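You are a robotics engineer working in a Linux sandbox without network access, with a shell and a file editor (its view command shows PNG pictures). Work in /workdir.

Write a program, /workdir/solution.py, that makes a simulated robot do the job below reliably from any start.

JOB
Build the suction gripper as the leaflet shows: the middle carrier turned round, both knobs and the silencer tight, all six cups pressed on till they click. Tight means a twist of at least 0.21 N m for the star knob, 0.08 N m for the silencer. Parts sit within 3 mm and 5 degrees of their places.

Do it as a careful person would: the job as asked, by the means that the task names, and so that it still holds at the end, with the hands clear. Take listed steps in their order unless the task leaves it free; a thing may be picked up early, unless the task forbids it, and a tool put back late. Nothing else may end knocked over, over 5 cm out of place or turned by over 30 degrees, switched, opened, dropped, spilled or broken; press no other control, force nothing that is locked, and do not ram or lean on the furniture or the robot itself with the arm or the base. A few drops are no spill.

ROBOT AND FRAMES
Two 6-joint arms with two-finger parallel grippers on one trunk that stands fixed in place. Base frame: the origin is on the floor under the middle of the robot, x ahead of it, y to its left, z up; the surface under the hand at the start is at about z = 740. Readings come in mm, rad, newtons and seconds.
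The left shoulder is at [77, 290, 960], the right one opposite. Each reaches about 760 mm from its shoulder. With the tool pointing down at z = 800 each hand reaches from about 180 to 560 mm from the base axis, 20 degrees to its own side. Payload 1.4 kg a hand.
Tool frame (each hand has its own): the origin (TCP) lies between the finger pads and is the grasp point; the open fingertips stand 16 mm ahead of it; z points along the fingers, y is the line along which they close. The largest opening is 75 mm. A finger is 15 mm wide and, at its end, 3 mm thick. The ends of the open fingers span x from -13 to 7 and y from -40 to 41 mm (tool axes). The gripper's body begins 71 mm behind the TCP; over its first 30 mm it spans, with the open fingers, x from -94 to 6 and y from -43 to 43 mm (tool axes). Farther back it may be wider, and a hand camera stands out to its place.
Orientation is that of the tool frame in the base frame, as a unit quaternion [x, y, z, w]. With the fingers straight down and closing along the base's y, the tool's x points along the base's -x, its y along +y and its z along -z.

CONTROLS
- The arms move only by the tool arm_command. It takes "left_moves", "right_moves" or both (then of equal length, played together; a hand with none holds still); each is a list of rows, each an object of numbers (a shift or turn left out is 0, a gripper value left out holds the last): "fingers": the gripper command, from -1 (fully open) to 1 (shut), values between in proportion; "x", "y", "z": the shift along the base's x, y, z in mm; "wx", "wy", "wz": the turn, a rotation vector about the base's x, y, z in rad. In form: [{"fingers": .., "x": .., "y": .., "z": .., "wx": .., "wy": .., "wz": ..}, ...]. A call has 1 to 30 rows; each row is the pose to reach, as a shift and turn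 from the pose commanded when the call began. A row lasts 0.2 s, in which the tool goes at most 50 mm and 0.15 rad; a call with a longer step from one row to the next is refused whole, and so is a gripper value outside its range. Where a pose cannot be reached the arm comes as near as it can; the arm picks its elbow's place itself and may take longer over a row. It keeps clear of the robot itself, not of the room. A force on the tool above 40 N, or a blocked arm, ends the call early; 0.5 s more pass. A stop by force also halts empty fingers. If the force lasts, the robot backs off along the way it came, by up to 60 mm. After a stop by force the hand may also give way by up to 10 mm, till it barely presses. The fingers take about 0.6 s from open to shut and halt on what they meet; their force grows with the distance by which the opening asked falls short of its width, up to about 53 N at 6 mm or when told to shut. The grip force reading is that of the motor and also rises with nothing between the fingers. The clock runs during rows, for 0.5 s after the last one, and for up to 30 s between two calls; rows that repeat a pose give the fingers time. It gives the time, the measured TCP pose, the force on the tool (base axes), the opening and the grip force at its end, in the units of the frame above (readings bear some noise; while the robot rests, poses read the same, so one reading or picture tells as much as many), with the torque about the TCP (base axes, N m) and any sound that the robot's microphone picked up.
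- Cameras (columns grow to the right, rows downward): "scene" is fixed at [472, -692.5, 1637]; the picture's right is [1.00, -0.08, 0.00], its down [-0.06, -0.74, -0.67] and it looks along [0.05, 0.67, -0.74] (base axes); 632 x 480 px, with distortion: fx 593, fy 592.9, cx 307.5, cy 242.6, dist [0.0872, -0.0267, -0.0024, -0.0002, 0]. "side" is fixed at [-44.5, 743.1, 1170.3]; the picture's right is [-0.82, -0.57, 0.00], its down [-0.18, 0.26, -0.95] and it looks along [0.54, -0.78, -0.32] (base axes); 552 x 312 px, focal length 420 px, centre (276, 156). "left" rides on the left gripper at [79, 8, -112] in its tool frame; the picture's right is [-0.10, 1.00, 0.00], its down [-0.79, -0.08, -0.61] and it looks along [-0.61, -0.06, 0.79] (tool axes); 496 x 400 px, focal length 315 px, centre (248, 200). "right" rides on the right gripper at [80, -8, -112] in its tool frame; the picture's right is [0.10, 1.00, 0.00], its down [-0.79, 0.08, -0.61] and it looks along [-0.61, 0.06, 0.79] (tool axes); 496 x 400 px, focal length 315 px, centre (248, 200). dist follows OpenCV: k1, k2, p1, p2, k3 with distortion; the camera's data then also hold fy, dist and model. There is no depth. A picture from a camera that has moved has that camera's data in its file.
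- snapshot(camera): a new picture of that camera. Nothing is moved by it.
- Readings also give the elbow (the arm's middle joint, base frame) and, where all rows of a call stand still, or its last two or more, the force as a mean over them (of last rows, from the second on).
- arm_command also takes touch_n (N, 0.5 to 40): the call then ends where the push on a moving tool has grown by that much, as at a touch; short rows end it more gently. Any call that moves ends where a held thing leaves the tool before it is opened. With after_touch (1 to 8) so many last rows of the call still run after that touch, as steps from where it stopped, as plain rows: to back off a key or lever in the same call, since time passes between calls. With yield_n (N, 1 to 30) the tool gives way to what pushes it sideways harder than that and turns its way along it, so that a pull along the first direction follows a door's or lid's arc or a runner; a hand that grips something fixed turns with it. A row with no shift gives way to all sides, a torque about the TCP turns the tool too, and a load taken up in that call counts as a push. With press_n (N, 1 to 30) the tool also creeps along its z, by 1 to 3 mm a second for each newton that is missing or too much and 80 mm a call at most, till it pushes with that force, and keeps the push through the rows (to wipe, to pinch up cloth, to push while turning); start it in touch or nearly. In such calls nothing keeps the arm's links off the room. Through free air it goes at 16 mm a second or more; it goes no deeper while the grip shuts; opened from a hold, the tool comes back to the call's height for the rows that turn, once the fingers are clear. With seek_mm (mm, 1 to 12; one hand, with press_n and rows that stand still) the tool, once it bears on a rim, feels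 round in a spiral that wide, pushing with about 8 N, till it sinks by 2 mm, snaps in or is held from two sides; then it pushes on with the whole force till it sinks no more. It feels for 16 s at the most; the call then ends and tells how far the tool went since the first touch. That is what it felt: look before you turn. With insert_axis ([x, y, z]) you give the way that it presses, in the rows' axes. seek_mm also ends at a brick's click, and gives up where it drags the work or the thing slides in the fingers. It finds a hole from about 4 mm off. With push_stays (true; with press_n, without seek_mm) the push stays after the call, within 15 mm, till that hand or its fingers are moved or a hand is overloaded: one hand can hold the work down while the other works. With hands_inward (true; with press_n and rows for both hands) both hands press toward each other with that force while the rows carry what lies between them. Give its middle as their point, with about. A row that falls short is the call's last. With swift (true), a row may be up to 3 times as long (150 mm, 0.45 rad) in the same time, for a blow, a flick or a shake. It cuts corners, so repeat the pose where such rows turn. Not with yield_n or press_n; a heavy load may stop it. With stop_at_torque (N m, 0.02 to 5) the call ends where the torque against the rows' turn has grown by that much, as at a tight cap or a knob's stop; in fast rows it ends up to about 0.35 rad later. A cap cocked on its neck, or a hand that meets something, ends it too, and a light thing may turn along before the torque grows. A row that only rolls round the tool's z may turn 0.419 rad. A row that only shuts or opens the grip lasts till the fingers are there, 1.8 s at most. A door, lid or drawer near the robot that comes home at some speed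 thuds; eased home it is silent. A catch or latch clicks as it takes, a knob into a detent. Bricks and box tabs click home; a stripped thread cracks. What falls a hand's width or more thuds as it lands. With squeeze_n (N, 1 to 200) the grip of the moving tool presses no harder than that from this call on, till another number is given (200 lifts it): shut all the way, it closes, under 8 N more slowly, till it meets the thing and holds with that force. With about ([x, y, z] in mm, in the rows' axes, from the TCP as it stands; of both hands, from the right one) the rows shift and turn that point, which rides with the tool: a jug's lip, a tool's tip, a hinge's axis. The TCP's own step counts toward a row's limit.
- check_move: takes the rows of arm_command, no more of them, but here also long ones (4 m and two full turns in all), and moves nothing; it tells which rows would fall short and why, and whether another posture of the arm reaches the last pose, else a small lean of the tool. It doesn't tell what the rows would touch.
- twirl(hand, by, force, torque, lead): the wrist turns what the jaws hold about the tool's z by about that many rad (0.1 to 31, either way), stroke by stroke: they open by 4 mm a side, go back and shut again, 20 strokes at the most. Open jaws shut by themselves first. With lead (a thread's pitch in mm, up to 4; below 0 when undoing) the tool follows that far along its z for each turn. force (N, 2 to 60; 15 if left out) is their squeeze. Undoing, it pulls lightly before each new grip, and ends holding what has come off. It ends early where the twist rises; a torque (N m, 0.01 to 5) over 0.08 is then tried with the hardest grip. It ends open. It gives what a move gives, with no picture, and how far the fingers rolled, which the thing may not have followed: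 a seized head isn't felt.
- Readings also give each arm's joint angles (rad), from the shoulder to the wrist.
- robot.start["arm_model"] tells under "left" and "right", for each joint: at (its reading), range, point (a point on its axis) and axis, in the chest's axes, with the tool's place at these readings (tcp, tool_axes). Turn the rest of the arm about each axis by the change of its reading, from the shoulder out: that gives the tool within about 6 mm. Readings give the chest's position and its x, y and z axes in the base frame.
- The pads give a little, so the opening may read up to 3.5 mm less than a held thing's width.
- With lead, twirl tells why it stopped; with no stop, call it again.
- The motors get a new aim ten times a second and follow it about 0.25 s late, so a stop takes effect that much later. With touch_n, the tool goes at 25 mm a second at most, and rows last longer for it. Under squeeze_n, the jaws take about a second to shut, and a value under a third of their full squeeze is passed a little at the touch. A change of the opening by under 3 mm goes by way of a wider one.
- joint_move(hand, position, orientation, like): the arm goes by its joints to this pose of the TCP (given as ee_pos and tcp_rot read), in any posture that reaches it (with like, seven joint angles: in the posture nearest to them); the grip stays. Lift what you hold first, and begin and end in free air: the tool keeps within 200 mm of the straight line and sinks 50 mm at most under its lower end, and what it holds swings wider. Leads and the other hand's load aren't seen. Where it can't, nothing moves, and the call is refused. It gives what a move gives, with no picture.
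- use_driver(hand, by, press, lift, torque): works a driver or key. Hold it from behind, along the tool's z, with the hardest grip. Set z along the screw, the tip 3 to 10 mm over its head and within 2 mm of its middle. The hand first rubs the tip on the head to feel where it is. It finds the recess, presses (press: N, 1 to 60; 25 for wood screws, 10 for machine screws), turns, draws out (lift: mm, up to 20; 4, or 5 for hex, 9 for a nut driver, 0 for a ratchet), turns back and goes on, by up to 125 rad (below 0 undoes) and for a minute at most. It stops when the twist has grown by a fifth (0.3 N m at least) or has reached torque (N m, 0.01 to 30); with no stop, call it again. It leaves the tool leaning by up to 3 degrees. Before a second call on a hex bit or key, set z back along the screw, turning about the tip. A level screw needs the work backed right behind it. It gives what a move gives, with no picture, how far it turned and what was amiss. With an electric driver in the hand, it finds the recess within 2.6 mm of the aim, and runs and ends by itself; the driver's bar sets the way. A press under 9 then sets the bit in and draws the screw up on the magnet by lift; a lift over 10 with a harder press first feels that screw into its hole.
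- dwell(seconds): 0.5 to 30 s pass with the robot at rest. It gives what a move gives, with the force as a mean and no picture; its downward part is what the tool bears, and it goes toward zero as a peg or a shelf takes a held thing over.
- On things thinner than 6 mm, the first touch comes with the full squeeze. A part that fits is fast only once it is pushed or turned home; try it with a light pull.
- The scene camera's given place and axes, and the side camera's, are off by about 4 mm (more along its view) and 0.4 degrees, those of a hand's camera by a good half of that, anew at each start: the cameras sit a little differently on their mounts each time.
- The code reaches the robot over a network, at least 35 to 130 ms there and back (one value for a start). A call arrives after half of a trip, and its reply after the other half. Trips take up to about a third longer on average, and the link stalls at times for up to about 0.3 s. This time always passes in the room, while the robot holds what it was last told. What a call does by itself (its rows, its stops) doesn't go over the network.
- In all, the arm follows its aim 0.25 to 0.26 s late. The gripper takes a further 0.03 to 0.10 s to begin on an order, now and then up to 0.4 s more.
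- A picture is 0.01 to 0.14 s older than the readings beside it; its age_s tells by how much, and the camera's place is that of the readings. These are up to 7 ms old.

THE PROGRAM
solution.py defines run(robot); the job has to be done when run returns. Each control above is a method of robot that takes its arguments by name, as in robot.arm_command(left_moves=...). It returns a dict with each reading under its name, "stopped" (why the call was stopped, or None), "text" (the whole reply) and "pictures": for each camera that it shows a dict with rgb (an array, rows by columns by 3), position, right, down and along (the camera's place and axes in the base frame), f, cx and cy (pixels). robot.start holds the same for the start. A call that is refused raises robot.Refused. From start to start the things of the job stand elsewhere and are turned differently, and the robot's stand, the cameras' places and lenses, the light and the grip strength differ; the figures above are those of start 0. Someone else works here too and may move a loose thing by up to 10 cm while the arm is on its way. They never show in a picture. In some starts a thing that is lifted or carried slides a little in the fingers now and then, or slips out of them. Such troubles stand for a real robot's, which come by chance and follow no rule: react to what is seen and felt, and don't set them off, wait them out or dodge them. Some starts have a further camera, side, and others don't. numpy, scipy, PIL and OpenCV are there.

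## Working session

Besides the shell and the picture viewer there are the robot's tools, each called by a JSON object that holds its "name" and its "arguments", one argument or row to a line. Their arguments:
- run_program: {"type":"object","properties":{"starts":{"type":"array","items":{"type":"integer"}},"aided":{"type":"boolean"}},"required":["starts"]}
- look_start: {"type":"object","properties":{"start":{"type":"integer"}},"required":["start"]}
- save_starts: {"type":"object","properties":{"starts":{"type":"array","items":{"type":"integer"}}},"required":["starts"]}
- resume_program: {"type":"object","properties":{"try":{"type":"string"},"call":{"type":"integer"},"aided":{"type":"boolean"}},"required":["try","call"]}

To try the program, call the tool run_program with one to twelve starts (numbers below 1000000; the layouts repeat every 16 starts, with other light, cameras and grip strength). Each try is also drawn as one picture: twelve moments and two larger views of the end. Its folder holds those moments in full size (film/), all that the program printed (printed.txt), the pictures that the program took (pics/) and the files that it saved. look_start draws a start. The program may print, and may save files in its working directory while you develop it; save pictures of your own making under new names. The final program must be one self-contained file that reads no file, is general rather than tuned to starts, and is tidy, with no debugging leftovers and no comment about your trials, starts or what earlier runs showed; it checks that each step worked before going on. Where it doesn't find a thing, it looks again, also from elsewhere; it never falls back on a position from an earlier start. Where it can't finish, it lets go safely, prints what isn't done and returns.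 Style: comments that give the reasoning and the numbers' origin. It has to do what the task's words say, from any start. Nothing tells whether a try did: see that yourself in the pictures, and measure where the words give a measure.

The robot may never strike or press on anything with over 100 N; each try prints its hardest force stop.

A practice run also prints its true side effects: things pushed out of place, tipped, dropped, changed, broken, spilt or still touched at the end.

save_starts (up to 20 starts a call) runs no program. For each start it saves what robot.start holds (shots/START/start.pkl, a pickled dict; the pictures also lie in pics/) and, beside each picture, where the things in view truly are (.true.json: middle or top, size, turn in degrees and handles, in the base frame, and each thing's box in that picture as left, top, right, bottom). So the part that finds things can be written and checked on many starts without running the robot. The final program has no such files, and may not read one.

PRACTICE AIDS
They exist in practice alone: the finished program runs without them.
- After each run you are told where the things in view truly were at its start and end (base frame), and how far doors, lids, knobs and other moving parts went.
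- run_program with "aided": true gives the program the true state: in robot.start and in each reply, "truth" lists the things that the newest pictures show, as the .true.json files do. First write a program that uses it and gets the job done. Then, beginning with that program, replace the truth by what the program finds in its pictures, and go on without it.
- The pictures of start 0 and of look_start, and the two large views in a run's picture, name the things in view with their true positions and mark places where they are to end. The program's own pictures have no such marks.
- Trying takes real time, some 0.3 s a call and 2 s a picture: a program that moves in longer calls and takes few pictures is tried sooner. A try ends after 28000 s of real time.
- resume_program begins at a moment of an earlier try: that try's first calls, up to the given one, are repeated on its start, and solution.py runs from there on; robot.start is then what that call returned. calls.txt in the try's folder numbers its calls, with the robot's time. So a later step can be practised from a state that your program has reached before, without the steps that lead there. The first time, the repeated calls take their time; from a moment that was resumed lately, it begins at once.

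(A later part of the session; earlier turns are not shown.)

```bash
cd /workdir; cat src/m0_head.py src/m1_shapes.py
```

```text
"""Builds the suction gripper of the leaflet: carriers, clamp bar, star knobs, silencer and cups.

The arms are soft and their readings are off by several degrees, so nothing is placed by readings alone.
Outline models of the parts are fitted to the hand cameras' pictures, the bolted-down base serves as the
calibration target, and the last millimetre of each joint is found by touch.

Lengths are in mm, angles in rad, forces in N. A pose is a 4 x 4 matrix.
"""
import functools
import itertools

import cv2
import numpy as np
from scipy.spatial.transform import Rotation

DEG = np.pi / 180
UP = np.array([0., 0., 1.])


# ---------------------------------------------------------------- poses

def rot(axis, angle):
    """Rotation about the x (0), y (1) or z (2) axis."""
    c, s = np.cos(angle), np.sin(angle)
    i, j = (axis + 1) % 3, (axis + 2) % 3
    R = np.eye(3)
    R[i, i], R[i, j], R[j, i], R[j, j] = c, -s, s, c
    return R


def frame(R=np.eye(3), p=(0, 0, 0)):
    T = np.eye(4)
    T[:3, :3], T[:3, 3] = R, p
    return T


def flat(x, y, z, yaw=0.):
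    return frame(rot(2, yaw), (x, y, z))


def from_axes(axes, p):
    """Pose from three axes that are given with few decimals, so not quite square."""
    return frame(Rotation.from_matrix(np.transpose(axes)).as_matrix(), p)


def inv(T):
    return frame(T[:3, :3].T, -T[:3, :3].T @ T[:3, 3])


def apply(T, X):
    return np.asarray(X) @ T[:3, :3].T + T[:3, 3]


def moved(T, shift):
    return frame(T[:3, :3], T[:3, 3] + shift)


def nudge(T, d):
    """T shifted by d[:3] and turned about its own origin by the rotation vector d[3:]."""
    return frame(Rotation.from_rotvec(d[3:]).as_matrix() @ T[:3, :3], T[:3, 3] + d[:3])


def gap(A, B):
    """The nudge that takes B to A."""
    return np.r_[A[:3, 3] - B[:3, 3], Rotation.from_matrix(A[:3, :3] @ B[:3, :3].T).as_rotvec()]


def yaw_of(T):
    return np.arctan2(T[1, 0] - T[0, 1], T[0, 0] + T[1, 1])


def turned(T, point, angle):
    """T turned about the vertical through the point."""
    return flat(*point, angle) @ moved(T, -point)


def heading_of(T):
    return np.arctan2(-T[0, 1], T[1, 1])


def wrap(angle, period=2 * np.pi):
    return (angle + period / 2) % period - period / 2


def norm(v):
    return np.linalg.norm(v, axis=-1)


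def trust(mm, degrees, axes=np.eye(3)):
    """Information matrix of a pose that is known to so many mm and degrees (one number or one per axis)."""
    both = np.kron(np.eye(2), axes)
    return both @ np.diag(np.r_[np.ones(3) * mm, np.ones(3) * degrees * DEG] ** -2.) @ both.T


DOWN = np.diag([-1., 1., -1.])


def hand(heading=0., lean=0., side=0.):
    """Tool orientation: fingers down, leaning so that they point toward the heading, tilted to one side."""
    return rot(2, heading) @ rot(0, side) @ rot(1, -lean) @ DOWN


# ---------------------------------------------------------------- shapes

def ring(x0, x1, y0, y1, z):
    return np.array([[x0, y0, z], [x1, y0, z], [x1, y1, z], [x0, y1, z]], float)


def box(x0, x1, y0, y1, z0, z1):
    return [(ring(x0, x1, y0, y1, z0), ring(x0, x1, y0, y1, z1))]


def lathe(x, y, *profile, n=24):
    """Cone frustums through the (radius, height) points of the profile; a radius may vary round the rim."""
    a = np.arange(n) * 2 * np.pi / n
    grow = np.cos(np.pi / n) ** -.67        # the polygon then has the circle's mean radius
    rings = [np.c_[x + r * grow * np.cos(a), y + r * grow * np.sin(a), np.full(n, z)] for r, z in profile]
    return [(lo, hi) for lo, hi in zip(rings, rings[1:]) if hi[0, 2] > lo[0, 2]]


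def spot(x, y, r, z, facing=1):
    """A circle drawn on a level face that looks up (1) or down (-1)."""
    return [lathe(x, y, (r, z), (r, z + .01))[0][::facing]]


def patch(a, b, c, d, step):
    """Points about a step apart on the quadrangle with the opposite sides a-b and c-d."""
    u, v = ((np.arange(n) + .5) / n for n in (int(norm(a - b) / step) + 1, int(norm(a - c) / step) + 1))
    u, v = u[:, None, None], v[None, :, None]
    return ((a * u + b * (1 - u)) * v + (c * u + d * (1 - u)) * (1 - v)).reshape(-1, 3)


class Shape:
    """A union of convex solids, each spanned by a lower and an upper ring of corners.

    The solids are given by colour. Those named 'unseen' hide what is behind them and are in the way,
    but their edges are too faint or too rough to fit to; 'lines' have edges but no sure colour; a 'bevel' is
    rounded, so only its rim shows. Wires are bare edges. On a smooth shape the shading makes inner edges
    wander, so only its silhouette and its spots count.
    """
    FACES = 26      # 24 sides and two ends at most

    def __init__(self, wires=(), smooth=False, **coloured):
        self.solids = [solid for solids in coloured.values() for solid in solids]
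        self.colours = [colour for colour, solids in coloured.items() for _ in solids]
        self.planes = np.zeros((len(self.solids), self.FACES, 4))
        self.planes[:, :, 3] = 1e9
        self.balls = np.zeros((len(self.solids), 4))
        self.wires, self.smooth, self.samples = wires, smooth, None
        corners, edges, k = [], [np.zeros((0, 5), int)], 0
        for s, (lo, hi) in enumerate(self.solids):
            n = len(lo)
            i, j, one = np.arange(n), (np.arange(n) + 1) % n, np.ones(n, int)
            both = np.vstack([lo, hi])
            middle = both.mean(0)
            N = np.vstack([np.cross(hi[j] - lo, hi - lo[j]), np.cross(lo, lo[j]).sum(0), np.cross(hi, hi[j]).sum(0)])
            C = np.vstack([(lo + lo[j] + hi + hi[j]) / 4, lo.mean(0), hi.mean(0)])
            N *= (np.sign(((C - middle) * N).sum(1)) / norm(N))[:, None]
            self.planes[s, :n + 2] = np.c_[N, (N * C).sum(1)]
            self.balls[s] = np.r_[middle, norm(both - middle).max()]
            if self.colours[s] != 'unseen':
                # An edge is: two corners, the two faces that meet there, and whether it is a sharp one.
                thin, bevel = norm(hi[0] - lo[0]) < .02, self.colours[s] == 'bevel'
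                f, sharp = self.FACES * s, one * (thin or not (smooth or bevel))
                edges.append(np.c_[k + n + i, k + n + j, f + i, (f + n + 1) * one, sharp])
                if not thin:
                    edges.append(np.c_[k + j, k + n + j, f + i, f + j, sharp * (n == 4)])
                if not (thin or bevel or any(np.array_equal(lo, top) for _, top in self.solids)):
                    edges.append(np.c_[k + i, k + j, f + i, (f + n) * one, sharp])
            corners.append(both)
            k += 2 * n
        for wire in wires:
            i, one = k + np.arange(len(wire) - 1), np.ones(len(wire) - 1, int)
            edges.append(np.c_[i, i + 1, -one, -one, one])
            corners.append(wire)
            k += len(wire)
        self.corners, self.edges = np.vstack(corners), np.vstack(edges)
        self.half = np.ptp(self.corners, axis=0) / 2
        self.middle = self.corners.min(0) + self.half

    def skin(self):
        """Points at most 5 mm apart all over the surface, and the colour at each."""
        if self.samples is None:
            points, colours = [], []
            for (lo, hi), colour in zip(self.solids, self.colours):
                n = len(lo)
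                quads = [(lo[i], lo[i - 1], hi[i], hi[i - 1]) for i in range(0, n, 1 + n // 20)]
                quads += [end[[0, n // 4, 3 * n // 4, n // 2]] for end in (lo, hi)]
                points.append(np.vstack([patch(*quad, 5.) for quad in quads]))
                colours += [colour] * len(points[-1])
            self.samples = np.vstack(points), np.array(colours)
        return self.samples

    def hides(self, eye, X, margin):
        """For each point, whether the shape (grown by the margin) cuts the line of sight to it."""
        length = norm(X - eye)
        ray, centre = (X - eye) / length[:, None], self.balls[:, :3] - eye
        along, radius = ray @ centre.T, self.balls[:, 3] + 2 * abs(margin)
        i, s = np.nonzero((norm(centre) ** 2 - along ** 2 < radius ** 2) & (along - radius < length[:, None]))
        P = self.planes[s]
        slope = np.einsum('kfj,kj->kf', P[:, :, :3], ray[i])
        t = (P[:, :, 3] + margin - P[:, :, :3] @ eye) / np.where(abs(slope) < 1e-9, 1e-9, slope)
        enter, leave = np.where(slope < -1e-9, t, -1e9).max(1), np.where(slope < -1e-9, 1e9, t).min(1)
        hidden = np.zeros(len(X), bool)
        hidden[i[(enter < leave) & (enter < length[i]) & (leave > 0)]] = True
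        return hidden

    def distance(self, X, most):
        """How far the nearest of the points stays outside the shape (never overrated), up to `most`."""
        X = X[(abs(X - self.middle) < self.half + most).all(1)]
        for (lo, hi), planes, ball in zip(self.solids, self.planes, self.balls):
            near = X[((X - ball[:3]) ** 2) @ np.ones(3) < (ball[3] + most) ** 2]
            if len(near):
                most = min(most, (planes[:len(lo) + 2, :3] @ near.T - planes[:len(lo) + 2, 3:]).max(0).min())
        return most


def grounded(T, corners):
    """T raised or lowered till the lowest of these corners is at height 0."""
    return moved(T, -UP * apply(T, corners)[:, 2].min())


def joined(*parts):
    """One shape made of several, each given with its pose."""
    coloured = {}
    for shape, T in parts:
        for (lo, hi), colour in zip(shape.solids, shape.colours):
            coloured.setdefault(colour, []).append((apply(T, lo), apply(T, hi)))
    return Shape([apply(T, wire) for shape, T in parts for wire in shape.wires], all(shape.smooth for shape, _ in parts), **coloured)


# All sizes below were measured on the parts in hand camera pictures, to about 0.3 mm.
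# The base's frame lies on top of its plate, x toward the ejector; a part's frame lies under its middle.
TABLE, PLATE = 740., 800.           # heights of the mat and of the base's plate
SLOT, PIN, PIN_TOP = 50.57, 21., 10.8       # the pairs of pins stand at y = 0, +-SLOT and x = +-PIN
STUD, STUD_TOP = 90.07, 40.9
NIPPLE, NIPPLE_TOP = 97.65, 7.3
CARRIER_TOP, STEM = 16., 39.        # the tall stem stands at x = STEM, the short one opposite
BAR_TOP, BOARD_TOP = 12., 10.

POSTS = ([(x, y, 2.95, PIN_TOP) for y in (-SLOT, 0, SLOT) for x in (-PIN, PIN)]
         + [(0, y, 3.83, STUD_TOP) for y in (-STUD, STUD)])
LABEL = np.array([[-51.9, y, z] for y, z in ((-45.2, -4.6), (45.2, -4.6), (45.2, -16.75), (-45.2, -16.75), (-45.2, -4.6))])
BASE = Shape(
    wires=[LABEL],
    pale=box(-51.8, 51.6, -104.7, 104.7, -19.15, -.9),
    dark=box(51.6, 111.3, -12.35, 12.35, -23.4, -.75) + [s for y in (-SLOT, 0, SLOT) for s in spot(0, y, 7.5, 0)]
    + [s for x, y, r, top in POSTS for s in lathe(x, y, (r, 0), (r, top - .95), n=12)],
    brass=lathe(NIPPLE, 0, (4.55, -.75), (4.55, NIPPLE_TOP - .95)),
    bevel=[(ring(-51.8, 51.6, -104.7, 104.7, -.9), ring(-51.2, 51., -104.1, 104.1, 0))]
    + [s for x, y, r, top in POSTS + [(NIPPLE, 0, 4.55, NIPPLE_TOP)] for s in lathe(x, y, (r, top - .95), (r - .95, top), n=12)],
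    unseen=box(-56, 56, -56, 56, TABLE - PLATE, -52) + box(-25, 25, -25, 25, -52, -18) + box(63, 83, -36, 0, -21, -3))
CARRIER = Shape(
    grey=box(-50, 50, -11, 11, 0, CARRIER_TOP) + spot(-PIN, 0, 3.3, CARRIER_TOP) + spot(PIN, 0, 3.3, CARRIER_TOP),
    brass=lathe(-STEM, 0, (6.7, 20), (6.7, 25.6), (3.55, 25.6), (3.55, 32.6), n=16)
    + lathe(STEM, 0, (5.3, 20), (5.3, 43.6), (2.45, 43.6), (2.45, 50.5), n=16),
    unseen=[s for x in (-STEM, STEM) for s in lathe(x, 0, (8.5, CARRIER_TOP), (8.5, 20), n=12)])
BAR = Shape(red=box(-103.2, 103.2, -8.85, 8.85, .2, 11.8), lines=spot(-STUD, 0, 5.8, 11.8) + spot(STUD, 0, 5.8, 11.8))
FITTED_BAR = Shape(unseen=box(-104, 104, -10, 10, 0, BAR_TOP))      # it has 1.5 mm of play, so it is no landmark
STAR = np.tile([16.9, 15.7, 14.15, 15.7], 6)
KNOB = Shape(smooth=True, brass=spot(0, 0, 6.38, 22.3) + spot(0, 0, 6.38, .01, -1),
             dark=lathe(0, 0, (8.9, .25), (8.9, 9.15), (STAR, 9.15), (STAR, 21.25))
             + spot(0, 0, 4.23, 22.31) + spot(0, 0, 4.23, 0, -1),
             bevel=lathe(0, 0, (STAR, 21.25), (STAR - .4, 21.5)))
SILENCER = Shape(smooth=True, dark=lathe(0, 0, (11.52, 0), (11.52, 9.95)) + spot(0, 0, 10.94, 9.95),
                 pale=lathe(0, 0, (10.94, 9.95), (10.94, 43.56), (10.02, 44.73)))
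LARGE_CUP = Shape(smooth=True, blue=lathe(
    0, 0, (7.45, .64), (7.45, 9.5), (12.77, 11.23), (13.43, 13.33), (9.91, 17.87), (13.56, 23.66)))
SMALL_CUP = Shape(smooth=True, orange=lathe(
    0, 0, (6.06, .38), (6.06, 8.32), (8.8, 9.91), (9.44, 11.52), (7.08, 14.83), (9.52, 18.87)))
BOARD_PIECE = Shape(unseen=lathe(0, 0, (34, -BOARD_TOP), (34, 0)))      # the part of the peg board under one cup
# The leaflet is an A3 sheet that leans back by 30 degrees; its frame lies in the middle of its lower edge.
LEAFLET = Shape(unseen=[(ring(0, 250, -210, 210, 0), ring(149, 150, -210, 210, 257))],
                wires=[np.array([[0, -210, 0], [0, 210, 0], [149, 210, 257], [149, -210, 257], [0, -210, 0.]])])

# The hand cameras in their tool frames, and the rim of a finger as they see it (y from the pad outward).
MOUNT = {side: from_axes([[-.097 * s, .9952, 0], [-.787, -.077 * s, -.612], [-.609, -.06 * s, .7908]], [79.5, 7.8 * s, -111.4])
         for side, s in (('left', 1), ('right', -1))}
FINGER_RIM = np.array([[5.78, 23.96, -51.66], [5.7, 7.69, -12.5], [5.54, 2.7, 15.62], [4.69, 0, 15.42],
                       [-7.12, -.34, 12.72], [-45.84, 1.36, -29.31]])
# Cuts through a finger: z, the x of its back edge, its thickness. Its front edge runs straight at x = 5.7.
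FINGER_CUTS = [(-66, -90, 24), (-52, -90, 24), (-40, -56, 17), (-12.5, -31, 7.7), (15.6, -5, 2.7)]


@functools.cache
def gripper(opening):
    """The hand in its tool frame, without and with its camera: body, motor and the two wedge-shaped fingers."""
    solids = box(-94, 6, -43, 43, -100, -62) + box(-74, -14, -30, 30, -190, -100)
    for side in (-1, 1):
        cuts = [ring(back, 5.7, side * opening / 2, side * (opening / 2 + thick), z) for z, back, thick in FINGER_CUTS]
        solids += zip(cuts, cuts[1:])
    return Shape(unseen=solids), Shape(unseen=solids + box(70, 103, -19, 19, -137, -105))
```

```bash
cd /workdir; cat src/m2_view.py src/m3_find.py
```

```text
# ---------------------------------------------------------------- pictures

MAT = np.array([96., 124., 105.])       # the mat's colour where the base's plate looks plain grey


class Fit:
    """A pose found in a picture: its information matrix, and how many of the outline's points lie on edges."""

    def __init__(self, pose, information=np.zeros((6, 6)), hits=0, points=0):
        self.pose, self.information, self.hits, self.score = pose, information, hits, 0.
        self.share = hits / max(points, 1)
        self.merit = self.share * hits ** .3        # a good share counts for more the longer the outline is


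class View:
    """A picture and the pose of its camera. `cover` lists (shape, pose) of what is known to block the sight."""
    PAD = 100

    def __init__(self, picture, pose=None, cover=()):
        self.rgb = picture['rgb']
        self.size = np.array(self.rgb.shape[1::-1])
        self.pose = from_axes([picture[k] for k in ('right', 'down', 'along')], picture['position']) if pose is None else pose
        self.f = np.array([picture['f'], picture.get('fy', picture['f'])])
        self.c = np.array([picture['cx'], picture['cy']]) - .5
        self.dist = np.array(picture.get('dist', np.zeros(5)), float)
        self.cover = list(cover)
        self.smooth = cv2.GaussianBlur(self.rgb.astype(np.float32), (0, 0), .6)
        self.gx, self.gy = cv2.Scharr(self.smooth, -1, 1, 0) / 32, cv2.Scharr(self.smooth, -1, 0, 1) / 32
        self.responses, self.masks = {}, None

    def project(self, X):
        P = apply(inv(self.pose), X)
        x, y = (P[..., i] / np.maximum(P[..., 2], 5.) for i in (0, 1))
        k1, k2, p1, p2, k3 = self.dist
        r = np.minimum(x * x + y * y, 1.)
        return np.stack([x * k + 2 * p1 * x * y + p2 * (r + 2 * x * x),
                         y * k + 2 * p2 * x * y + p1 * (r + 2 * y * y)], -1) * self.f + self.c

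    def on_level(self, pixel, z):
        """The point at height z that shows at this pixel."""
        K = np.array([[self.f[0], 0, self.c[0]], [0, self.f[1], self.c[1]], [0, 0, 1]])
        ray = self.pose[:3, :3] @ np.r_[cv2.undistortPoints(np.array([[pixel]], float), K, self.dist).ravel(), 1]
        return self.pose[:3, 3] + ray * (z - self.pose[2, 3]) / min(ray[2], -.01)

    def visible(self, shape, T, X, others, bare=False):
        """Which of the shape's points X show; `bare` asks as if the picture had no rim and nothing in front."""
        W, eye = apply(T, X), self.pose[:3, 3]
        uv = self.project(W)
        ok = (((uv > 3) & (uv < self.size - 4)).all(1) & (apply(inv(self.pose), W)[:, 2] > 20)) | bare
        blockers = [] if bare else [(s, U, 1.) for s, U in self.cover] + [(s, U, .3) for s, U in others]
        for blocker, U, margin in [(shape, T, -.08)] + blockers:
            ok[ok] = ~blocker.hides(apply(inv(U), eye), apply(inv(U), W[ok]), margin)
        return ok

    def outline(self, shape, T, others, spacing=2., bare=False):
        """Visible points on the shape's rims and sharp edges, some pixels apart, and the edges' directions."""
        planes, eye = shape.planes.reshape(-1, 4), apply(inv(T), self.pose[:3, 3])
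        front = np.r_[planes[:, :3] @ eye > planes[:, 3], True]
        a, b, f, g, sharp = shape.edges.T
        keep = (front[f] != front[g]) | (front[f] & (sharp > 0))
        A, B = shape.corners[a[keep]], shape.corners[b[keep]]
        length = np.minimum(norm(self.project(apply(T, A)) - self.project(apply(T, B))), 900) + 1e-9
        end = np.cumsum(length)
        along = np.arange(spacing / 2, end[-1], spacing)
        e = np.searchsorted(end, along)
        X = B[e] + (A - B)[e] * ((end[e] - along) / length[e])[:, None]
        ok = self.visible(shape, T, X, others, bare)
        if shape.smooth:
            ok[ok] = (sharp[keep][e[ok]] > 0) | ~shape.hides(eye, 2 * X[ok] - eye, -.08)
        D = (A - B)[e[ok]]
        return X[ok], D / norm(D)[:, None]

    def normals(self, T, X, D):
        uv = self.project(apply(T, X))
        t = self.project(apply(T, X + .1 * D)) - uv
        return uv, np.c_[t[:, 1], -t[:, 0]] / (norm(t)[:, None] + 1e-12)

    def nearest_edges(self, uv, n, reach):
        """Along each normal: the offset and the contrast of the likeliest edge that runs the right way."""
        s = np.arange(-np.ceil(2 * reach) - 1, np.ceil(2 * reach) + 2) / 2
        line = (uv[:, None] + s[:, None] * n[:, None]).astype(np.float32)
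        gx, gy = (cv2.remap(g, line, None, cv2.INTER_CUBIC) for g in (self.gx, self.gy))
        nx, ny = n[:, 0, None, None], n[:, 1, None, None]
        across, askew = norm(gx * nx + gy * ny), norm(gx * ny - gy * nx)
        before, here, after = across[:, :-2], across[:, 1:-1], across[:, 2:]
        peak = (here >= before) & (here > after) & (here > 4) & (askew[:, 1:-1] < .6 * here)    # grain stays under 4
        offset = s[1:-1] + peak * .25 * (before - after) / np.minimum(before + after - 2 * here, -1e-6)
        score = peak * np.sqrt(here) * np.exp(-1.5 * (offset / reach) ** 2)
        best = np.arange(len(uv)), score.argmax(1)
        # Light bleeds over an edge, which shifts it toward its dark side: by 0.6 pixels between black and white.
        beside = uv[:, None] + (offset[best][:, None] + [-1.7, 1.7])[:, :, None] * n[:, None]
        a, b = (cv2.remap(self.smooth, beside.astype(np.float32), None, cv2.INTER_LINEAR) + 4).transpose(1, 0, 2)
        bleed = .6 * ((b - a) ** 3 / (b + a)).sum(1) / (((b - a) ** 2).sum(1) + 1e-6)
        return offset[best] + bleed, here[best] * (score[best] > 0)

    def fit(self, shape, T, information, others=(), prior=None, reaches=(5, 4, 3, 2, 1.5, 1.5)):
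        """Pulls the outline onto the picture's edges by robust least squares, with a prior on the pose."""
        prior = T if prior is None else prior
        for k, reach in enumerate(reaches):
            if k % 2 == 0:
                X, D = self.outline(shape, T, others)
                if len(X) < 8:
                    return Fit(T)
            uv, n = self.normals(T, X, D)
            offset, contrast = self.nearest_edges(uv, n, reach)
            goal = uv + offset[:, None] * n
            for _ in range(4):
                W = apply(T, X)
                P = apply(inv(self.pose), W)
                miss = ((goal - self.project(W)) * n).sum(1)
                m = n * self.f / P[:, 2:]
                pull = np.c_[m, -(m * P[:, :2]).sum(1) / P[:, 2]] @ self.pose[:3, :3].T
                J = np.c_[pull, np.cross(W - T[:3, 3], pull)]
                weight = contrast / (contrast + 15) / (1 + (miss / (.3 * reach)) ** 2) / .6 ** 2
                H = J.T @ (J * weight[:, None])
                T = nudge(T, np.linalg.solve(H + information, J.T @ (weight * miss) + information @ gap(prior, T)))
        return Fit(T, H, int(((contrast > 0) & (abs(miss) < .8)).sum()), len(X))

    def response(self, slack):
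        """For eight directions, how clear an edge lies within `slack` pixels of each pixel."""
        if slack not in self.responses:
            maps = []
            for angle in np.arange(8) * np.pi / 8:
                c, s = float(np.cos(angle)), float(np.sin(angle))
                m = np.maximum(norm(self.gx * c + self.gy * s) - norm(self.gx * s - self.gy * c) - 2, 0)
                m = cv2.dilate(m / (m + 12), cv2.getStructuringElement(cv2.MORPH_ELLIPSE, (2 * slack + 1,) * 2))
                maps.append(np.pad(cv2.GaussianBlur(m, (0, 0), 1 + slack / 3), self.PAD))
            self.responses[slack] = maps
        return self.responses[slack]

    def search(self, shape, guesses, reach, information, others=(), slack=3, keep=4, prior=None):
        """Slides each guess's outline over the picture by up to `reach` mm, then fits the best few."""
        reach = int(min(self.PAD, reach * self.f[0] / norm(apply(guesses[0], shape.middle) - self.pose[:3, 3])))
        maps, stride, span, slid = self.response(slack), 1 + (slack > 1), 2 * reach + 1, []
        for T in guesses:
            X, D = self.outline(shape, T, others, spacing=max(2., slack + 1.))
            if len(X) < 8:
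                continue
            uv, n = self.normals(T, X, D)
            ways = np.round(np.arctan2(n[:, 1], n[:, 0]) * 8 / np.pi).astype(int) % 8
            total = sum(maps[way][v:v + span:stride, u:u + span:stride]
                        for (u, v), way in zip(np.round(uv).astype(int) + self.PAD - reach, ways))
            pixels = np.array(np.unravel_index(total.argmax(), total.shape))[::-1] * stride - reach
            depth = apply(inv(self.pose) @ T, X.mean(0))[2]
            slid.append((total.max() / len(X) ** .8, moved(T, self.pose[:3, :2] @ (pixels / self.f * depth)), T))
        slid.sort(key=lambda s: -s[0])
        reaches = (2 * slack + 2, slack + 3, slack + 2, 3, 2, 2, 1.5, 1.5)
        fits = [self.fit(shape, T, information, others, guess if prior is None else prior, reaches) for _, T, guess in slid[:keep]]
        return max(fits, key=lambda f: f.merit, default=Fit(guesses[0]))

    def mask(self, colour):
        """Pixels of a colour, after the mat's green has been used to take out the camera's colour cast."""
        if self.masks is None:
            h, s, v = cv2.split(cv2.cvtColor(self.smooth, cv2.COLOR_RGB2HSV))
            green = (h > 90) & (h < 195) & (s > .15) & (v > 50)
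            mat = np.median(self.smooth[green], 0) if green.mean() > .02 else MAT
            even = (self.smooth * (MAT / mat)).astype(np.float32)
            h, s, v = cv2.split(cv2.cvtColor(even, cv2.COLOR_RGB2HSV))
            greenness = np.log(even + 3) @ [-.5, 1, -.5]        # 0.21 on the mat, 0 on grey
            grey = ((greenness < .11) & (s < .3)) | (v < 55)
            self.masks = dict(
                brass=(h > 28) & (h < 70) & (s > .27) & (v > 55),
                red=((h < 12) | (h > 335)) & (s > .45) & (v > 30),
                orange=(h > 4) & (h < 28) & (s > .45) & (v > 50),
                blue=(h > 200) & (h < 240) & (s > .45) & (v > 40),
                grey=grey, pale=grey & (v > 115), dark=grey & (v < 150))
        return self.masks[colour]

    def paint(self, shape, T, others=(), quick=False):
        """How well the picture has the shape's colours where it should, from 0 to 1."""
        X, colours = (a[::3 if quick else 1] for a in shape.skin())
        ok = ~np.isin(colours, ('unseen', 'lines', 'bevel'))
        ok[ok] = self.visible(shape, T, X[ok], others)
        u, v = np.round(self.project(apply(T, X[ok]))).astype(int).T
        agree = [self.mask(c)[v, u][colours[ok] == c] for c in set(colours[ok])]
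        weights = [len(a) ** .5 for a in agree]
        return np.average([a.mean() for a in agree], weights=weights) if agree else 0.

    def blobs(self, colour, others, z, smallest, largest):
        """The middles (pixels) of the patches of a colour, beside what is known, whose area in mm2 at height z is in range."""
        mask = self.mask(colour).astype(np.uint8)
        for shape, T in others:
            for solid in shape.solids:
                cv2.fillConvexPoly(mask, cv2.convexHull(np.round(self.project(apply(T, np.vstack(solid)))).astype(np.int32)), 0)
        _, _, stats, middles = cv2.connectedComponentsWithStats(mask)
        found = []
        for pixels, middle in zip(stats[1:, cv2.CC_STAT_AREA], middles[1:]):
            point = self.on_level(middle, z)
            if pixels > 2 and smallest < pixels * (apply(inv(self.pose), point)[2] / self.f[0]) ** 2 < largest:
                found.append(middle)
        return found


# ---------------------------------------------------------------- finding parts

class Kind:
    """What is known of a sort of part.

    marks:  (colour, point) of the patches that give it away in a picture
    period: the turn about its z after which it looks the same; 0 for a round part
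    width:  what the fingers span when they hold it
    grip:   the height at which the pads' middle belongs; the fingertips reach 8.5 mm lower
    level:  the height that it stands on
    """

    def __init__(self, name, count, shape, marks, period, width, grip, level=TABLE):
        self.name, self.count, self.shape, self.marks = name, count, shape, marks
        self.period, self.width, self.grip, self.level = period, width, grip, level
        self.round, self.opening = period < np.pi, width + 14       # 7 mm to spare on each side
        self.upright, self.ways = self, [self]      # ways: standing, and each way of lying

    def yaws(self):
        return np.arange(0, self.period - .01, 10 * DEG) if self.period else [0]


class Fallen(Kind):
    """A way in which a dropped part comes to lie. Its frame is on the mat, under the point where it is gripped.

    tilt:   degrees about an axis, after a spin about the part's own z
    leeway: how many degrees short of standing it may be let go, and still tips the right way
    """

    def __init__(self, kind, tilt, point, width, leeway, spin=0, axis=1):
        R = rot(axis, tilt * DEG) @ rot(2, spin * DEG)
        self.inner = T = grounded(frame(R, -R @ point), kind.shape.corners)
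        period = kind.period if tilt == 180 or axis == 0 else 2 * np.pi
        super().__init__(kind.name, 0, joined((kind.shape, T)), [(c, apply(T, p)) for c, p in kind.marks],
                         period, width, max(12.5, apply(T, point)[2]))
        # The wrist leans through a quarter turn at most, so what stands on its head is first laid on its side.
        self.upright, self.axis, self.turn, self.leeway = kind, axis, -min(tilt, 90), leeway
        kind.ways.append(self)


CARRIERS = Kind('cup carrier', 3, CARRIER, [('brass', (STEM, 0, 33)), ('brass', (-STEM, 0, 25))], 2 * np.pi, 22, 11.5)
BARS = Kind('clamp bar', 1, BAR, [('red', (x, 0, 8)) for x in (0, -40, 40)], np.pi, 18, 10.5)
KNOBS = Kind('star knob', 2, KNOB, [('dark', (0, 0, 15)), ('brass', (0, 0, 22))], np.pi / 3, 34, 15)
SILENCERS = Kind('silencer', 1, SILENCER, [('pale', (0, 0, 29))], 0, 22.4, 34)
LARGE_CUPS = Kind('large suction cup', 3, LARGE_CUP, [('blue', (0, 0, 16))], 0, 27, 16, TABLE + BOARD_TOP)
SMALL_CUPS = Kind('small suction cup', 3, SMALL_CUP, [('orange', (0, 0, 12))], 0, 18.6, 13, TABLE + BOARD_TOP)
CUPS = LARGE_CUPS, SMALL_CUPS
KINDS = [BARS, CARRIERS, LARGE_CUPS, SMALL_CUPS, KNOBS, SILENCERS]
# A carrier is taken by its tall stem. A knob or a cup lies on two of its rims, which gives the tilts.
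FALLEN = ([Fallen(CARRIERS, 90, (STEM, 0, 33), 10.6, 20, spin) for spin in (-90, 90)]
          + [Fallen(BARS, 90, (0, 5, 6), BAR_TOP, 45, axis=0)]
          + [Fallen(kind, tilt, (0, 0, z), kind.width, 25 if tilt == 180 else 15, 30) for kind, z, tilts in (
              (KNOBS, 15, (58, 90, 180)), (SILENCERS, 24, (90, 180)),
              (LARGE_CUPS, 13, (63, 90, 180)), (SMALL_CUPS, 11, (72, 90, 180))) for tilt in tilts])
AREAS = dict(brass=(15, 700), red=(500, 9000), dark=(400, 3000), pale=(400, 2200), blue=(200, 1400), orange=(80, 800))


def judged(view, shape, fit, others):
    """Gives the fit its score: edges and colours have to agree, and a fair part of the thing has to show."""
    whole = len(view.outline(shape, fit.pose, (), bare=True)[0])
    fit.score = fit.share * view.paint(shape, fit.pose, others) * min(1., fit.hits / max(.35 * whole, 30))
    return fit


def candidates(view, kind, others, z_error):
    """Fits the kind's shape to each patch of colour that may belong to such a part."""
    for colour in sorted({c for c, _ in kind.marks}):
        marks = [np.array(p, float) for c, p in kind.marks if c == colour]
        for pixel in view.blobs(colour, others, kind.level + marks[0][2], *AREAS[colour]):
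            spots = [view.on_level(pixel, kind.level + mark[2]) for mark in marks]
            if not (210 < spots[0][0] < 780 and abs(spots[0][1]) < 500):        # the mat
                continue
            guesses = [flat(*(at - rot(2, yaw) @ mark), yaw) for at, mark in zip(spots, marks) for yaw in kind.yaws()]
            paints = np.array([view.paint(kind.shape, T, quick=True) for T in guesses])
            best = [guesses[i] for i in np.argsort(-paints)[:24] if paints[i] > .3]
            if best:
                slack = 1 if norm(spots[0] - view.pose[:3, 3]) > 400 else 2
                fit = view.search(kind.shape, best, 12., trust((20, 20, z_error), (.3, .3, 20)), others, slack)
                yield judged(view, kind.shape, fit, others)


class Thing:
    def __init__(self, kind, pose, score=1.):
        self.kind, self.pose, self.score = kind, pose, score
        self.doubtful = False   # whether it takes a close look to tell how it lies
        self.state = 'loose'    # or 'held', 'mounted', or 'joined' once it counts as a piece of the base's shape

    @property
    def shape(self):
        return self.kind.shape

    def middle(self):
        return apply(self.pose, self.shape.middle)

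    def apart(self, other):
        points = apply(inv(self.pose) @ other.pose, other.shape.skin()[0])
        return norm(self.middle() - other.middle()) > self.kind.upright.width and self.shape.distance(points, 0) > -3


def detect(view, ways, others, z_error, least=.4):
    """Every part that the picture shows in one of these ways, the clearest first."""
    found = [Thing(way, fit.pose, fit.score) for way in ways for fit in candidates(view, way, others, z_error)]
    kept = []
    for thing in sorted(found, key=lambda t: -t.score):
        if thing.score > least and all(thing.apart(other) for other in kept):
            kept.append(thing)
    return kept
```

```bash
cd /workdir; cat src/m4_arm.py src/m5_bench.py
```

```text
# ---------------------------------------------------------------- arms

class Setback(Exception):
    """A step has not worked out. Whoever catches this looks again and has another go."""


class Linkage:
    """An arm's kinematics in closed form: swing, shoulder, elbow, wrist pitch, wrist tilt, roll.

    The angles count from an upright, straight arm; lengths and limits come from the robot's own model.
    """

    def __init__(self, start, side):
        model, used = start['arm_model'][side], [0, 1, 3, 4, 5, 6]      # the model's third joint is a dummy
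        point = np.array(model['point'])[used] + start['chest position']
        axis = np.array(model['axis'])[used]
        tool = from_axes(model['tool_axes'], np.add(model['tcp'], start['chest position']))
        wrist = point[4] + axis[4] * ((point[5] - point[4]) @ axis[4])
        self.foot = np.r_[point[0, :2], point[1, 2]]
        self.out = norm(point[1] - self.foot)
        self.upper, self.fore, self.drop = norm(np.diff(np.vstack([point[1:4], wrist]), axis=0))
        self.wrist = apply(inv(tool), wrist)
        self.home = self.ik(tool)
        sense = np.sign((self.jacobian(self.home)[3:].T * axis).sum(1))
        leeway = (np.array(model['range']) - np.array(model['at'])[:, None])[used]
        self.limits = np.sort(self.home[:, None] + sense[:, None] * leeway, axis=1).T

    def fk(self, q):
        pitch = np.cumsum(q[1:4])
        length = np.array([self.upper, self.fore, -self.drop])
        R = rot(2, q[0]) @ rot(1, pitch[2]) @ rot(0, q[4]) @ rot(2, q[5]) @ DOWN
        wrist = self.foot + rot(2, q[0]) @ [self.out + length @ np.sin(pitch), 0, length @ np.cos(pitch)]
        return frame(R, wrist - R @ self.wrist)

    def ik(self, T):
        """Joint angles with the elbow up; out of reach, the elbow comes out as 0."""
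        x, y, z = apply(T, self.wrist) - self.foot
        swing = np.arctan2(y, x)
        R = rot(2, -swing) @ T[:3, :3] @ DOWN
        pitch, tilt, roll = np.arctan2(R[0, 2], R[2, 2]), -np.arcsin(R[1, 2]), np.arctan2(R[1, 0], R[1, 1])
        r, h = np.hypot(x, y) - self.out + self.drop * np.sin(pitch), z + self.drop * np.cos(pitch)
        c = (r * r + h * h - self.upper ** 2 - self.fore ** 2) / (2 * self.upper * self.fore)
        elbow = np.arccos(min(max(c, -1), 1))
        shoulder = np.arctan2(r, h) - np.arctan2(self.fore * np.sin(elbow), self.upper + self.fore * np.cos(elbow))
        return np.array([swing, shoulder, elbow, pitch - shoulder - elbow, tilt, roll])

    def jacobian(self, q):
        T = self.fk(q)
        return np.array([gap(self.fk(q + d), T) for d in np.eye(6) * 1e-5]).T * 1e5


class Arm:
    """One arm with its camera. Poses are true ones, as far as the calibration knows; q is what the motors read."""
    # Measured on the robot: how far each joint trails its aim when it moves, and how hard it pulls (N mm per rad).
    FRICTION = np.array([3.5, 18, 11, 11, 8, 7]) * 1e-3
    STIFFNESS = np.array([80, 80, 80, 10, 10, 10]) * 1e3
    SLACK = np.array([.5, 1.5, .8, 1., 1.5, 3]) * 1e-3      # a joint is left alone for less: about 0.3 mm sideways

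    def __init__(self, robot, side):
        self.robot, self.side, self.links = robot, side, Linkage(robot.start, side)
        self.error = np.zeros(9)        # what the six joints' readings lack, and a shift of the whole arm
        self.sightings, self.mount = [], MOUNT[side]
        self.load = None        # the thing in the fingers
        self.gripped = self.hold = None     # its pose in the tool frame: as it was gripped, and as it was last seen
        self.parked = self.clicked = False
        self.read(robot.start)
        self.aim = self.q       # where the motors are aimed, less the sag

    def read(self, reply):
        self.reply, self.opening = reply, reply[self.side + '_gripper_width']
        R = Rotation.from_quat(reply[self.side + '_tcp_rot']).as_matrix()
        self.q = self.links.ik(frame(R, reply[self.side + '_ee_pos']))
        self.clicked |= any(sound in reply.get('text', '') for sound in ('snap', 'click'))

    def pose(self, q=None, error=None):
        error = self.error if error is None else error
        return moved(self.links.fk((self.q if q is None else q) + error[:6]), error[6:])

    def joints(self, T):
        return self.links.ik(moved(T, -self.error[6:])) - self.error[:6]

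    def outward(self, point):
        """The heading from the shoulder to a point."""
        return np.arctan2(*(point - self.links.foot - self.error[6:])[1::-1])

    def strain(self, T):
        """0 for an easy pose, growing as the elbow straightens or a joint nears its stop; infinite out of reach."""
        q = self.joints(T)
        elbow = min(q[2], q[2] + self.error[2])
        room = min((q - self.links.limits[0]).min(), (self.links.limits[1] - q).min()) - abs(self.error[5])
        # A straighter arm takes seconds to come to rest; one that is folded more brings its camera against itself.
        if not .4 < elbow < 2.45 or room < .04 or T[0, 3] < 450 and self.meets_stand(q):
            return np.inf
        return 10 * max(0, .7 - elbow) + 10 * max(0, .2 - room)

    def meets_stand(self, q):
        """Whether camera, wrist or fingers come nearer to the edge of the robot's stand than its controller allows."""
        X = apply(self.links.fk(q), [[90, 0, -120], self.links.wrist, [0, 0, -40]])
        return (norm(np.maximum(X[:, ::2] - (155, 880), 0)) < (35, 55, 80)).any()

    # -------- seeing

    def look(self):
        picture = self.robot.snapshot(camera=self.side)['pictures'][self.side]
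        return View(picture, self.pose() @ self.mount, [(gripper(round(self.opening))[0], self.pose())])

    def find_mount(self):
        """Where the camera really sits, from the outline of the open fingers."""
        view = self.look()
        view.pose, view.cover = MOUNT[self.side], []
        fingers = Shape(wires=[(FINGER_RIM + [0, self.opening / 2, 0]) * [1, s, 1] for s in (-1, 1)])
        guesses = [frame(p=view.pose[:3, 2] * d) for d in (-5, -2.5, 0, 2.5, 5)]
        fit = view.search(fingers, guesses, 7., trust(3, .15), slack=1, prior=np.eye(4))
        note('mount', view, [(fingers, fit)], gap=gap(fit.pose, np.eye(4)))  #dev
        if fit.share > .4:
            self.mount = inv(fit.pose) @ MOUNT[self.side]

    def learn(self, fit, true_pose):
        """Refits the arm's errors to all sightings of the base so far."""
        spread = np.linalg.inv(fit.information + trust(50, 20)) + np.linalg.inv(trust(.7, .25))     # the gears have play
        self.sightings.append((self.q, inv(self.pose()) @ fit.pose, np.linalg.cholesky(np.linalg.inv(spread)).T))
        # The joints' zeros are off by up to some degrees, but so that the hand is about right at the home pose.
        at_home = self.links.jacobian(self.links.home * [0, 1, 1, 1, 1, 1])[:3]

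        def misses(error):
            seen = [weight @ gap(self.pose(q, error) @ seen, true_pose) for q, seen, weight in self.sightings]
            return np.concatenate(seen + [error[:6] / [.01, .02, .02, .07, .04, .04], (error[6:] + at_home @ error[:6]) / 12])

        for _ in range(4):
            miss = misses(self.error)
            J = np.array([misses(self.error + d) - miss for d in np.eye(9) * 1e-5]).T * 1e5
            self.error = self.error - np.linalg.lstsq(J, miss, rcond=None)[0]
        note('learn', side=self.side, error=self.error * np.r_[[1e3] * 6, 1, 1, 1], miss=(misses(self.error) ** 2).sum())  #dev

    # -------- moving

    def play(self, aims, opening=None, **options):
        """Sends the joint aims, one row each, and more rows where a step would be too long for one."""
        rows = [self.aim]
        for aim in aims:
            step = gap(self.links.fk(aim), self.links.fk(rows[-1]))
            n = int(max(norm(step[:3]) / 45, norm(step[3:]) / .14)) + 1
            rows += list(np.linspace(rows[-1], aim, n + 1)[1:])
        self.parked = False
        for first in range(1, len(rows), 30):
            start = self.links.fk(self.aim)
            moves = [dict(zip(('x', 'y', 'z', 'wx', 'wy', 'wz'), gap(self.links.fk(q), start).tolist()))
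                     for q in rows[first:first + 30]]
            if opening is not None:
                moves[0]['fingers'] = float(np.clip(1 - opening / 37.5, -1, 1))
            self.read(self.robot.arm_command(**{self.side + '_moves': moves}, **options))
            self.aim = self.q if self.reply['stopped'] else rows[first:first + 30][-1]
            note('play', side=self.side, aim=self.aim, q=self.q, quiet=True)  #dev
            if self.reply['stopped']:
                raise Setback('the %s arm was stopped: %s' % (self.side, self.reply['stopped']))

    def leading(self, path):
        """Aims for the path's joint angles, each joint aimed ahead by as much as it trails; and where they end."""
        at, aims = self.q, []
        aim = np.clip(self.aim, at - self.FRICTION, at + self.FRICTION)
        for q in path:
            moves = abs(q - at) > self.SLACK
            aim = np.where(moves, q + self.FRICTION * np.sign(q - at), aim)
            at = np.where(moves, q, at)
            aims.append(aim)
        return aims, at

    def follow(self, path, rest=1, free=True, **options):
        """Goes through the joint angles of the path. In free air, what it ends short by mends the reckoning."""
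        aims, end = self.leading(path)
        self.play(aims + aims[-1:] * (rest + 3 * (end[2] < .55)), **options)
        note('follow', side=self.side, at=end, q=self.q, free=free, n=len(path), path=np.array(path), quiet=True)  #dev
        if free:
            short = end - self.q
            self.aim = self.aim - short + np.clip(short, -.012, .012) / 2       # small misses are half chance

    def line(self, T, step, start=None):
        """Joint angles along the straight way to T, up to `step` mm apart and closer toward the ends."""
        start = self.pose() if start is None else start
        way = gap(T, start)
        return [self.joints(nudge(start, s * way)) for s in eased(max(norm(way[:3]), 300 * norm(way[3:])) / step)]

    def go(self, T, step=10., **options):
        self.follow(self.line(T, step), **options)

    def settle(self, T, tolerance):
        """Goes to T again, twice at most, while the hand rests farther off than the tolerance."""
        for _ in range(2):
            if norm(gap(self.pose(), T)[:3]) > tolerance:
                self.go(T)

    def arc_to(self, T, point):
        """The turns of the shoulder and the three wrist joints that bring a point of the tool to its place at T."""
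        J, here = self.links.jacobian(self.q + self.error[:6]), self.pose()
        J[:3] += np.cross(J[3:].T, here[:3, :3] @ point).T
        step = np.zeros(6)
        step[[1, 3, 4, 5]] = np.linalg.solve(J[np.ix_([0, 1, 2, 5], [1, 3, 4, 5])],
                                             np.r_[apply(T, point) - apply(here, point), gap(T, here)[5]])
        return step

    def trim(self, T, point, roll):
        """Lines the tool up so that the shoulder alone will take it to T.

        With all joints at work the hand lands 1 to 2 mm off, since they jerk each other out of their friction.
        The light wrist joints alone place it to about 0.4 mm.
        """
        way = np.zeros(6)
        for _ in range(8):
            step = self.arc_to(T, point)
            note('trim', step=step * 1e3, lag=(self.aim - self.q) * 1e3, quiet=True)  #dev
            moves = abs(step) > [1, 1, 1, .0018, .0022, .005 if roll else 1]
            if not moves.any():
                break
            again = self.aim + step + .1 * self.FRICTION * way
            afresh = self.q + step + .7 * self.FRICTION * np.sign(step)
            aim = np.where(moves, np.where(np.sign(step) == way, again, afresh), self.aim)
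            way = np.where(moves, np.sign(step), way)
            self.play([(self.aim + aim) / 2, aim])

    def dip(self, T, point, beyond):
        """Lowers the tool by the shoulder alone to T and so many mm beyond."""
        lever = norm(self.pose()[:2, 3] - self.links.foot[:2])
        turn = self.arc_to(T, point)[1] + beyond / lever
        still = self.q + np.clip(self.aim - self.q, -self.FRICTION / 3, self.FRICTION / 3)      # or they would be jerked along
        aims = [np.r_[still[0], self.q[1] + self.FRICTION[1] + s * turn, still[2:]] for s in eased(turn * lever / 2.5)]
        self.play([np.r_[still[0], self.aim[1], still[2:]]] + aims + aims[-1:])

    def giving(self, q, point):
        """How far each joint gives way per newton with which a point of the tool bears down."""
        J = self.links.jacobian(q + self.error[:6])
        return -(J[2] + np.cross(J[3:].T, self.pose(q)[:3, :3] @ point)[:, 2]) / self.STIFFNESS

    def bear(self, T, point, force):
        """Bears straight down toward T. A plain aim below T would bend the soft wrist and push sideways too."""
        q = self.joints(T)
        give = force * self.giving(q, point)
        aim = q + give + self.FRICTION * np.clip((q + give - self.q) / self.FRICTION, -1, 1)
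        rows = 4 + int(norm(gap(self.links.fk(aim), self.links.fk(self.aim))[:3]) / 6)
        self.play(list(np.linspace(self.aim, aim, rows + 1)[1:]) + [aim])

    def twist(self, T, axis, start, end, push=0.):
        """Turns the tool, as T turned about the vertical through a point, and gives the clockwise twist in N m."""
        path = [self.joints(turned(T, axis, a)) for a in np.linspace(start, end, int(abs(end - start) / .11) + 2)[1:]]
        foot = apply(inv(T), axis)
        aims = [aim + push * self.giving(q, foot) for aim, q in zip(self.leading(path)[0], path)]
        self.play(aims + aims[-1:])
        return self.reply[self.side + '_ft_torque'][2]

    def relax(self):
        """Takes all pressure off the hand."""
        self.play([(self.aim + self.q) / 2, self.q])

    def open(self, opening):
        self.play([self.aim], opening)

    def grip(self, kind, force=200):
        """Shuts the fingers; 200 N means as hard as they can. The pads give, so the reading falls short of the width."""
        self.play([self.aim], 0, squeeze_n=force)
        note('grip', width=self.opening, force=self.reply[self.side + '_finger_force'], quiet=force < 200)  #dev
        if not self.holds(kind):
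            raise Setback('the fingers have missed the %s' % kind.name)

    def holds(self, kind):
        return kind.width - 7 < self.opening < kind.width + 3


def eased(steps):
    """Shares of a way, from just after 0 to 1, that start and end at half the mean speed."""
    s = np.linspace(0, 1, int(1.3 * steps) + 2)[1:]
    return .5 * s + .25 * (1 - np.cos(np.pi * s))


# ---------------------------------------------------------------- the bench, and ways to take a thing from it

PADS = np.array([0, 0, 8.])     # the middle of the finger pads in the tool frame
HOVER, CLOSE = 70., 22.         # how far back from a grasp the hand stops to look


def backed(T, distance):
    return moved(T, -distance * T[:3, 2])


class Grasp:
    """The tool's pose in a part's frame: while the fingers close, and once the part has settled against the pads."""

    def __init__(self, kind, heading, lean, side=0., along=0.):
        self.heading, self.lean, self.side, self.along = heading, lean, side, along
        # Only a bar that is held 25 mm short of its middle shows its near hole to the camera.
        point = rot(2, heading) @ [along - 25 * (kind.upright is BARS), 0, kind.grip]
        # A round part has no front, and the pads turn a star till each meets two lobes: it is held as at heading 0.
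        self.closing, self.holding = (frame(R, point - R @ PADS)
                                      for R in (hand(heading, lean, side), hand(0 if kind.round else heading, lean)))
        # A lean near 20 degrees sets the wedge-shaped fingers upright and keeps the camera high.
        self.cost = ((lean / DEG - 20) / 20) ** 2 + (side / DEG / 7) ** 2 + abs(along) / 8


@functools.cache
def grasps(kind):
    headings = np.arange(0, 360, 180 if not kind.round else 10 if kind.period else 20) * DEG
    leans = np.arange(-30, 50, 5) * DEG
    sides = np.array([0, -10, 10, -20, 20] if kind.round else [0, -7, 7, -14, 14, -21, 21, -28, 28]) * DEG
    alongs = [0, -20, 25, -45, 50, 75, 95] if kind.upright is BARS else [0, -12, 12] if kind is CARRIERS else [0]
    return sorted((Grasp(kind, *way) for way in itertools.product(headings, leans, sides, alongs)), key=lambda g: g.cost)


class Bench:
    """What stands where, and how much room that leaves the hand."""

    def __init__(self):
        self.base, self.leaflet, self.assembly, self.things = None, None, BASE, []
        self.pegs = []          # where cups have been seen standing: that much of the peg board is known
        self.upset = set()      # the kinds of which a part has been lost, and so may have fallen over

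    def loose(self, kind=None):
        return [t for t in self.things if t.state == 'loose' and kind in (None, t.kind.upright)]

    def lacks(self, kind):
        return sum(t.kind.upright is kind for t in self.things) < kind.count

    def forget(self, thing):
        self.things.remove(thing)
        self.upset.add(thing.kind.upright)

    def join(self, slot):
        shape = FITTED_BAR if slot.kind is BARS else slot.kind.shape
        self.assembly, slot.thing.state = joined((self.assembly, np.eye(4)), (shape, slot.pose)), 'joined'

    def solids(self, but=None, states=('loose', 'mounted')):
        return [(self.assembly, self.base)] + [(t.shape, t.pose) for t in self.things if t.state in states and t is not but]

    def points(self, but=None):
        solids = self.solids(but) + [(BOARD_PIECE, flat(*peg, TABLE + BOARD_TOP)) for peg in self.pegs]
        return np.vstack([apply(T, shape.skin()[0]) for shape, T in solids])

    def level(self, point):
        """The height of what lies under a point: the mat, or the peg board, which reaches 24 mm beyond its pegs."""
        on_board = self.pegs and cv2.pointPolygonTest(cv2.convexHull(np.float32(self.pegs)), point[:2].tolist(), True) > -24
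        return TABLE + BOARD_TOP * bool(on_board)

    def hidden(self, thing, pose, camera):
        """The share of a thing at this pose that other things hide from a camera."""
        X = apply(pose, thing.shape.skin()[0][::7])
        return np.any([shape.hides(apply(inv(T), camera[:3, 3]), apply(inv(T), X), 2.) for shape, T in self.solids(thing)], 0).mean()

    def room(self, T, opening, points, most, load=None, hold=None):
        """The least distance, up to `most`, from hand and load to the points, the leaflet and, fingers apart, the mat."""
        hull = gripper(round(opening))[1]
        most = min(most, apply(T, hull.corners[hull.corners[:, 2] < -20])[:, 2].min() - TABLE)
        for shape, U in [(hull, T)] + ([(load.shape, T @ hold)] if load else []):
            most = shape.distance(apply(inv(U), points), most)
            if self.leaflet is not None:
                most = LEAFLET.distance(apply(inv(self.leaflet) @ U, shape.corners), most)
        return most

    def crowding(self, T, kind, points, upright=False):
        """The cost of a grasp pose's nearness to other things, on the way in too; infinite under 2 mm."""
        way_in = [moved(T, UP * d) if upright else backed(T, d) for d in (0, 15, 35, HOVER)]
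        room = 12.
        for U in way_in:
            room = self.room(U, kind.opening, points, room)
            if room < 2:
                return np.inf
        return (12 - room) ** 2 / 12

    def way(self, arm, T):
        """Joint angles that take the arm to T: up, over and down, no higher than is needed for 20 mm of room."""
        points, here = self.points(), arm.pose()
        for level in (0, 860, 890, 920, 950, 980):
            rise, fall = (self.raised(arm, U, level) for U in (here, T))
            a, b = arm.joints(rise), arm.joints(fall)
            over = [a + s * (b - a) for s in eased(max(abs(b - a) / [.08, .08, .1, .13, .13, .14]))]
            poses = [arm.pose(q) for q in np.linspace(a, b, 3 * len(over))]
            low = min(U[2, 3] for U in poses) < TABLE + 60
            if not low and all(self.room(U, arm.opening, points, 20, arm.load, arm.hold) >= 20 for U in poses):
                break
        return ((arm.line(rise, 30) if rise is not here else []) + over
                + (arm.line(T, 25, fall) if fall is not T else []))

    @staticmethod
    def raised(arm, T, level):
        """T lifted to the level, and drawn in toward the shoulder as far as the arm's reach demands."""
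        if level < T[2, 3] + 5:
            return T
        inward = -rot(2, arm.outward(T[:3, 3]))[:, 0]
        lifted = (moved(T, UP * (level - T[2, 3]) + inward * d) for d in range(0, 200, 10))
        return next((U for U in lifted if arm.strain(U) < np.inf), T)
```

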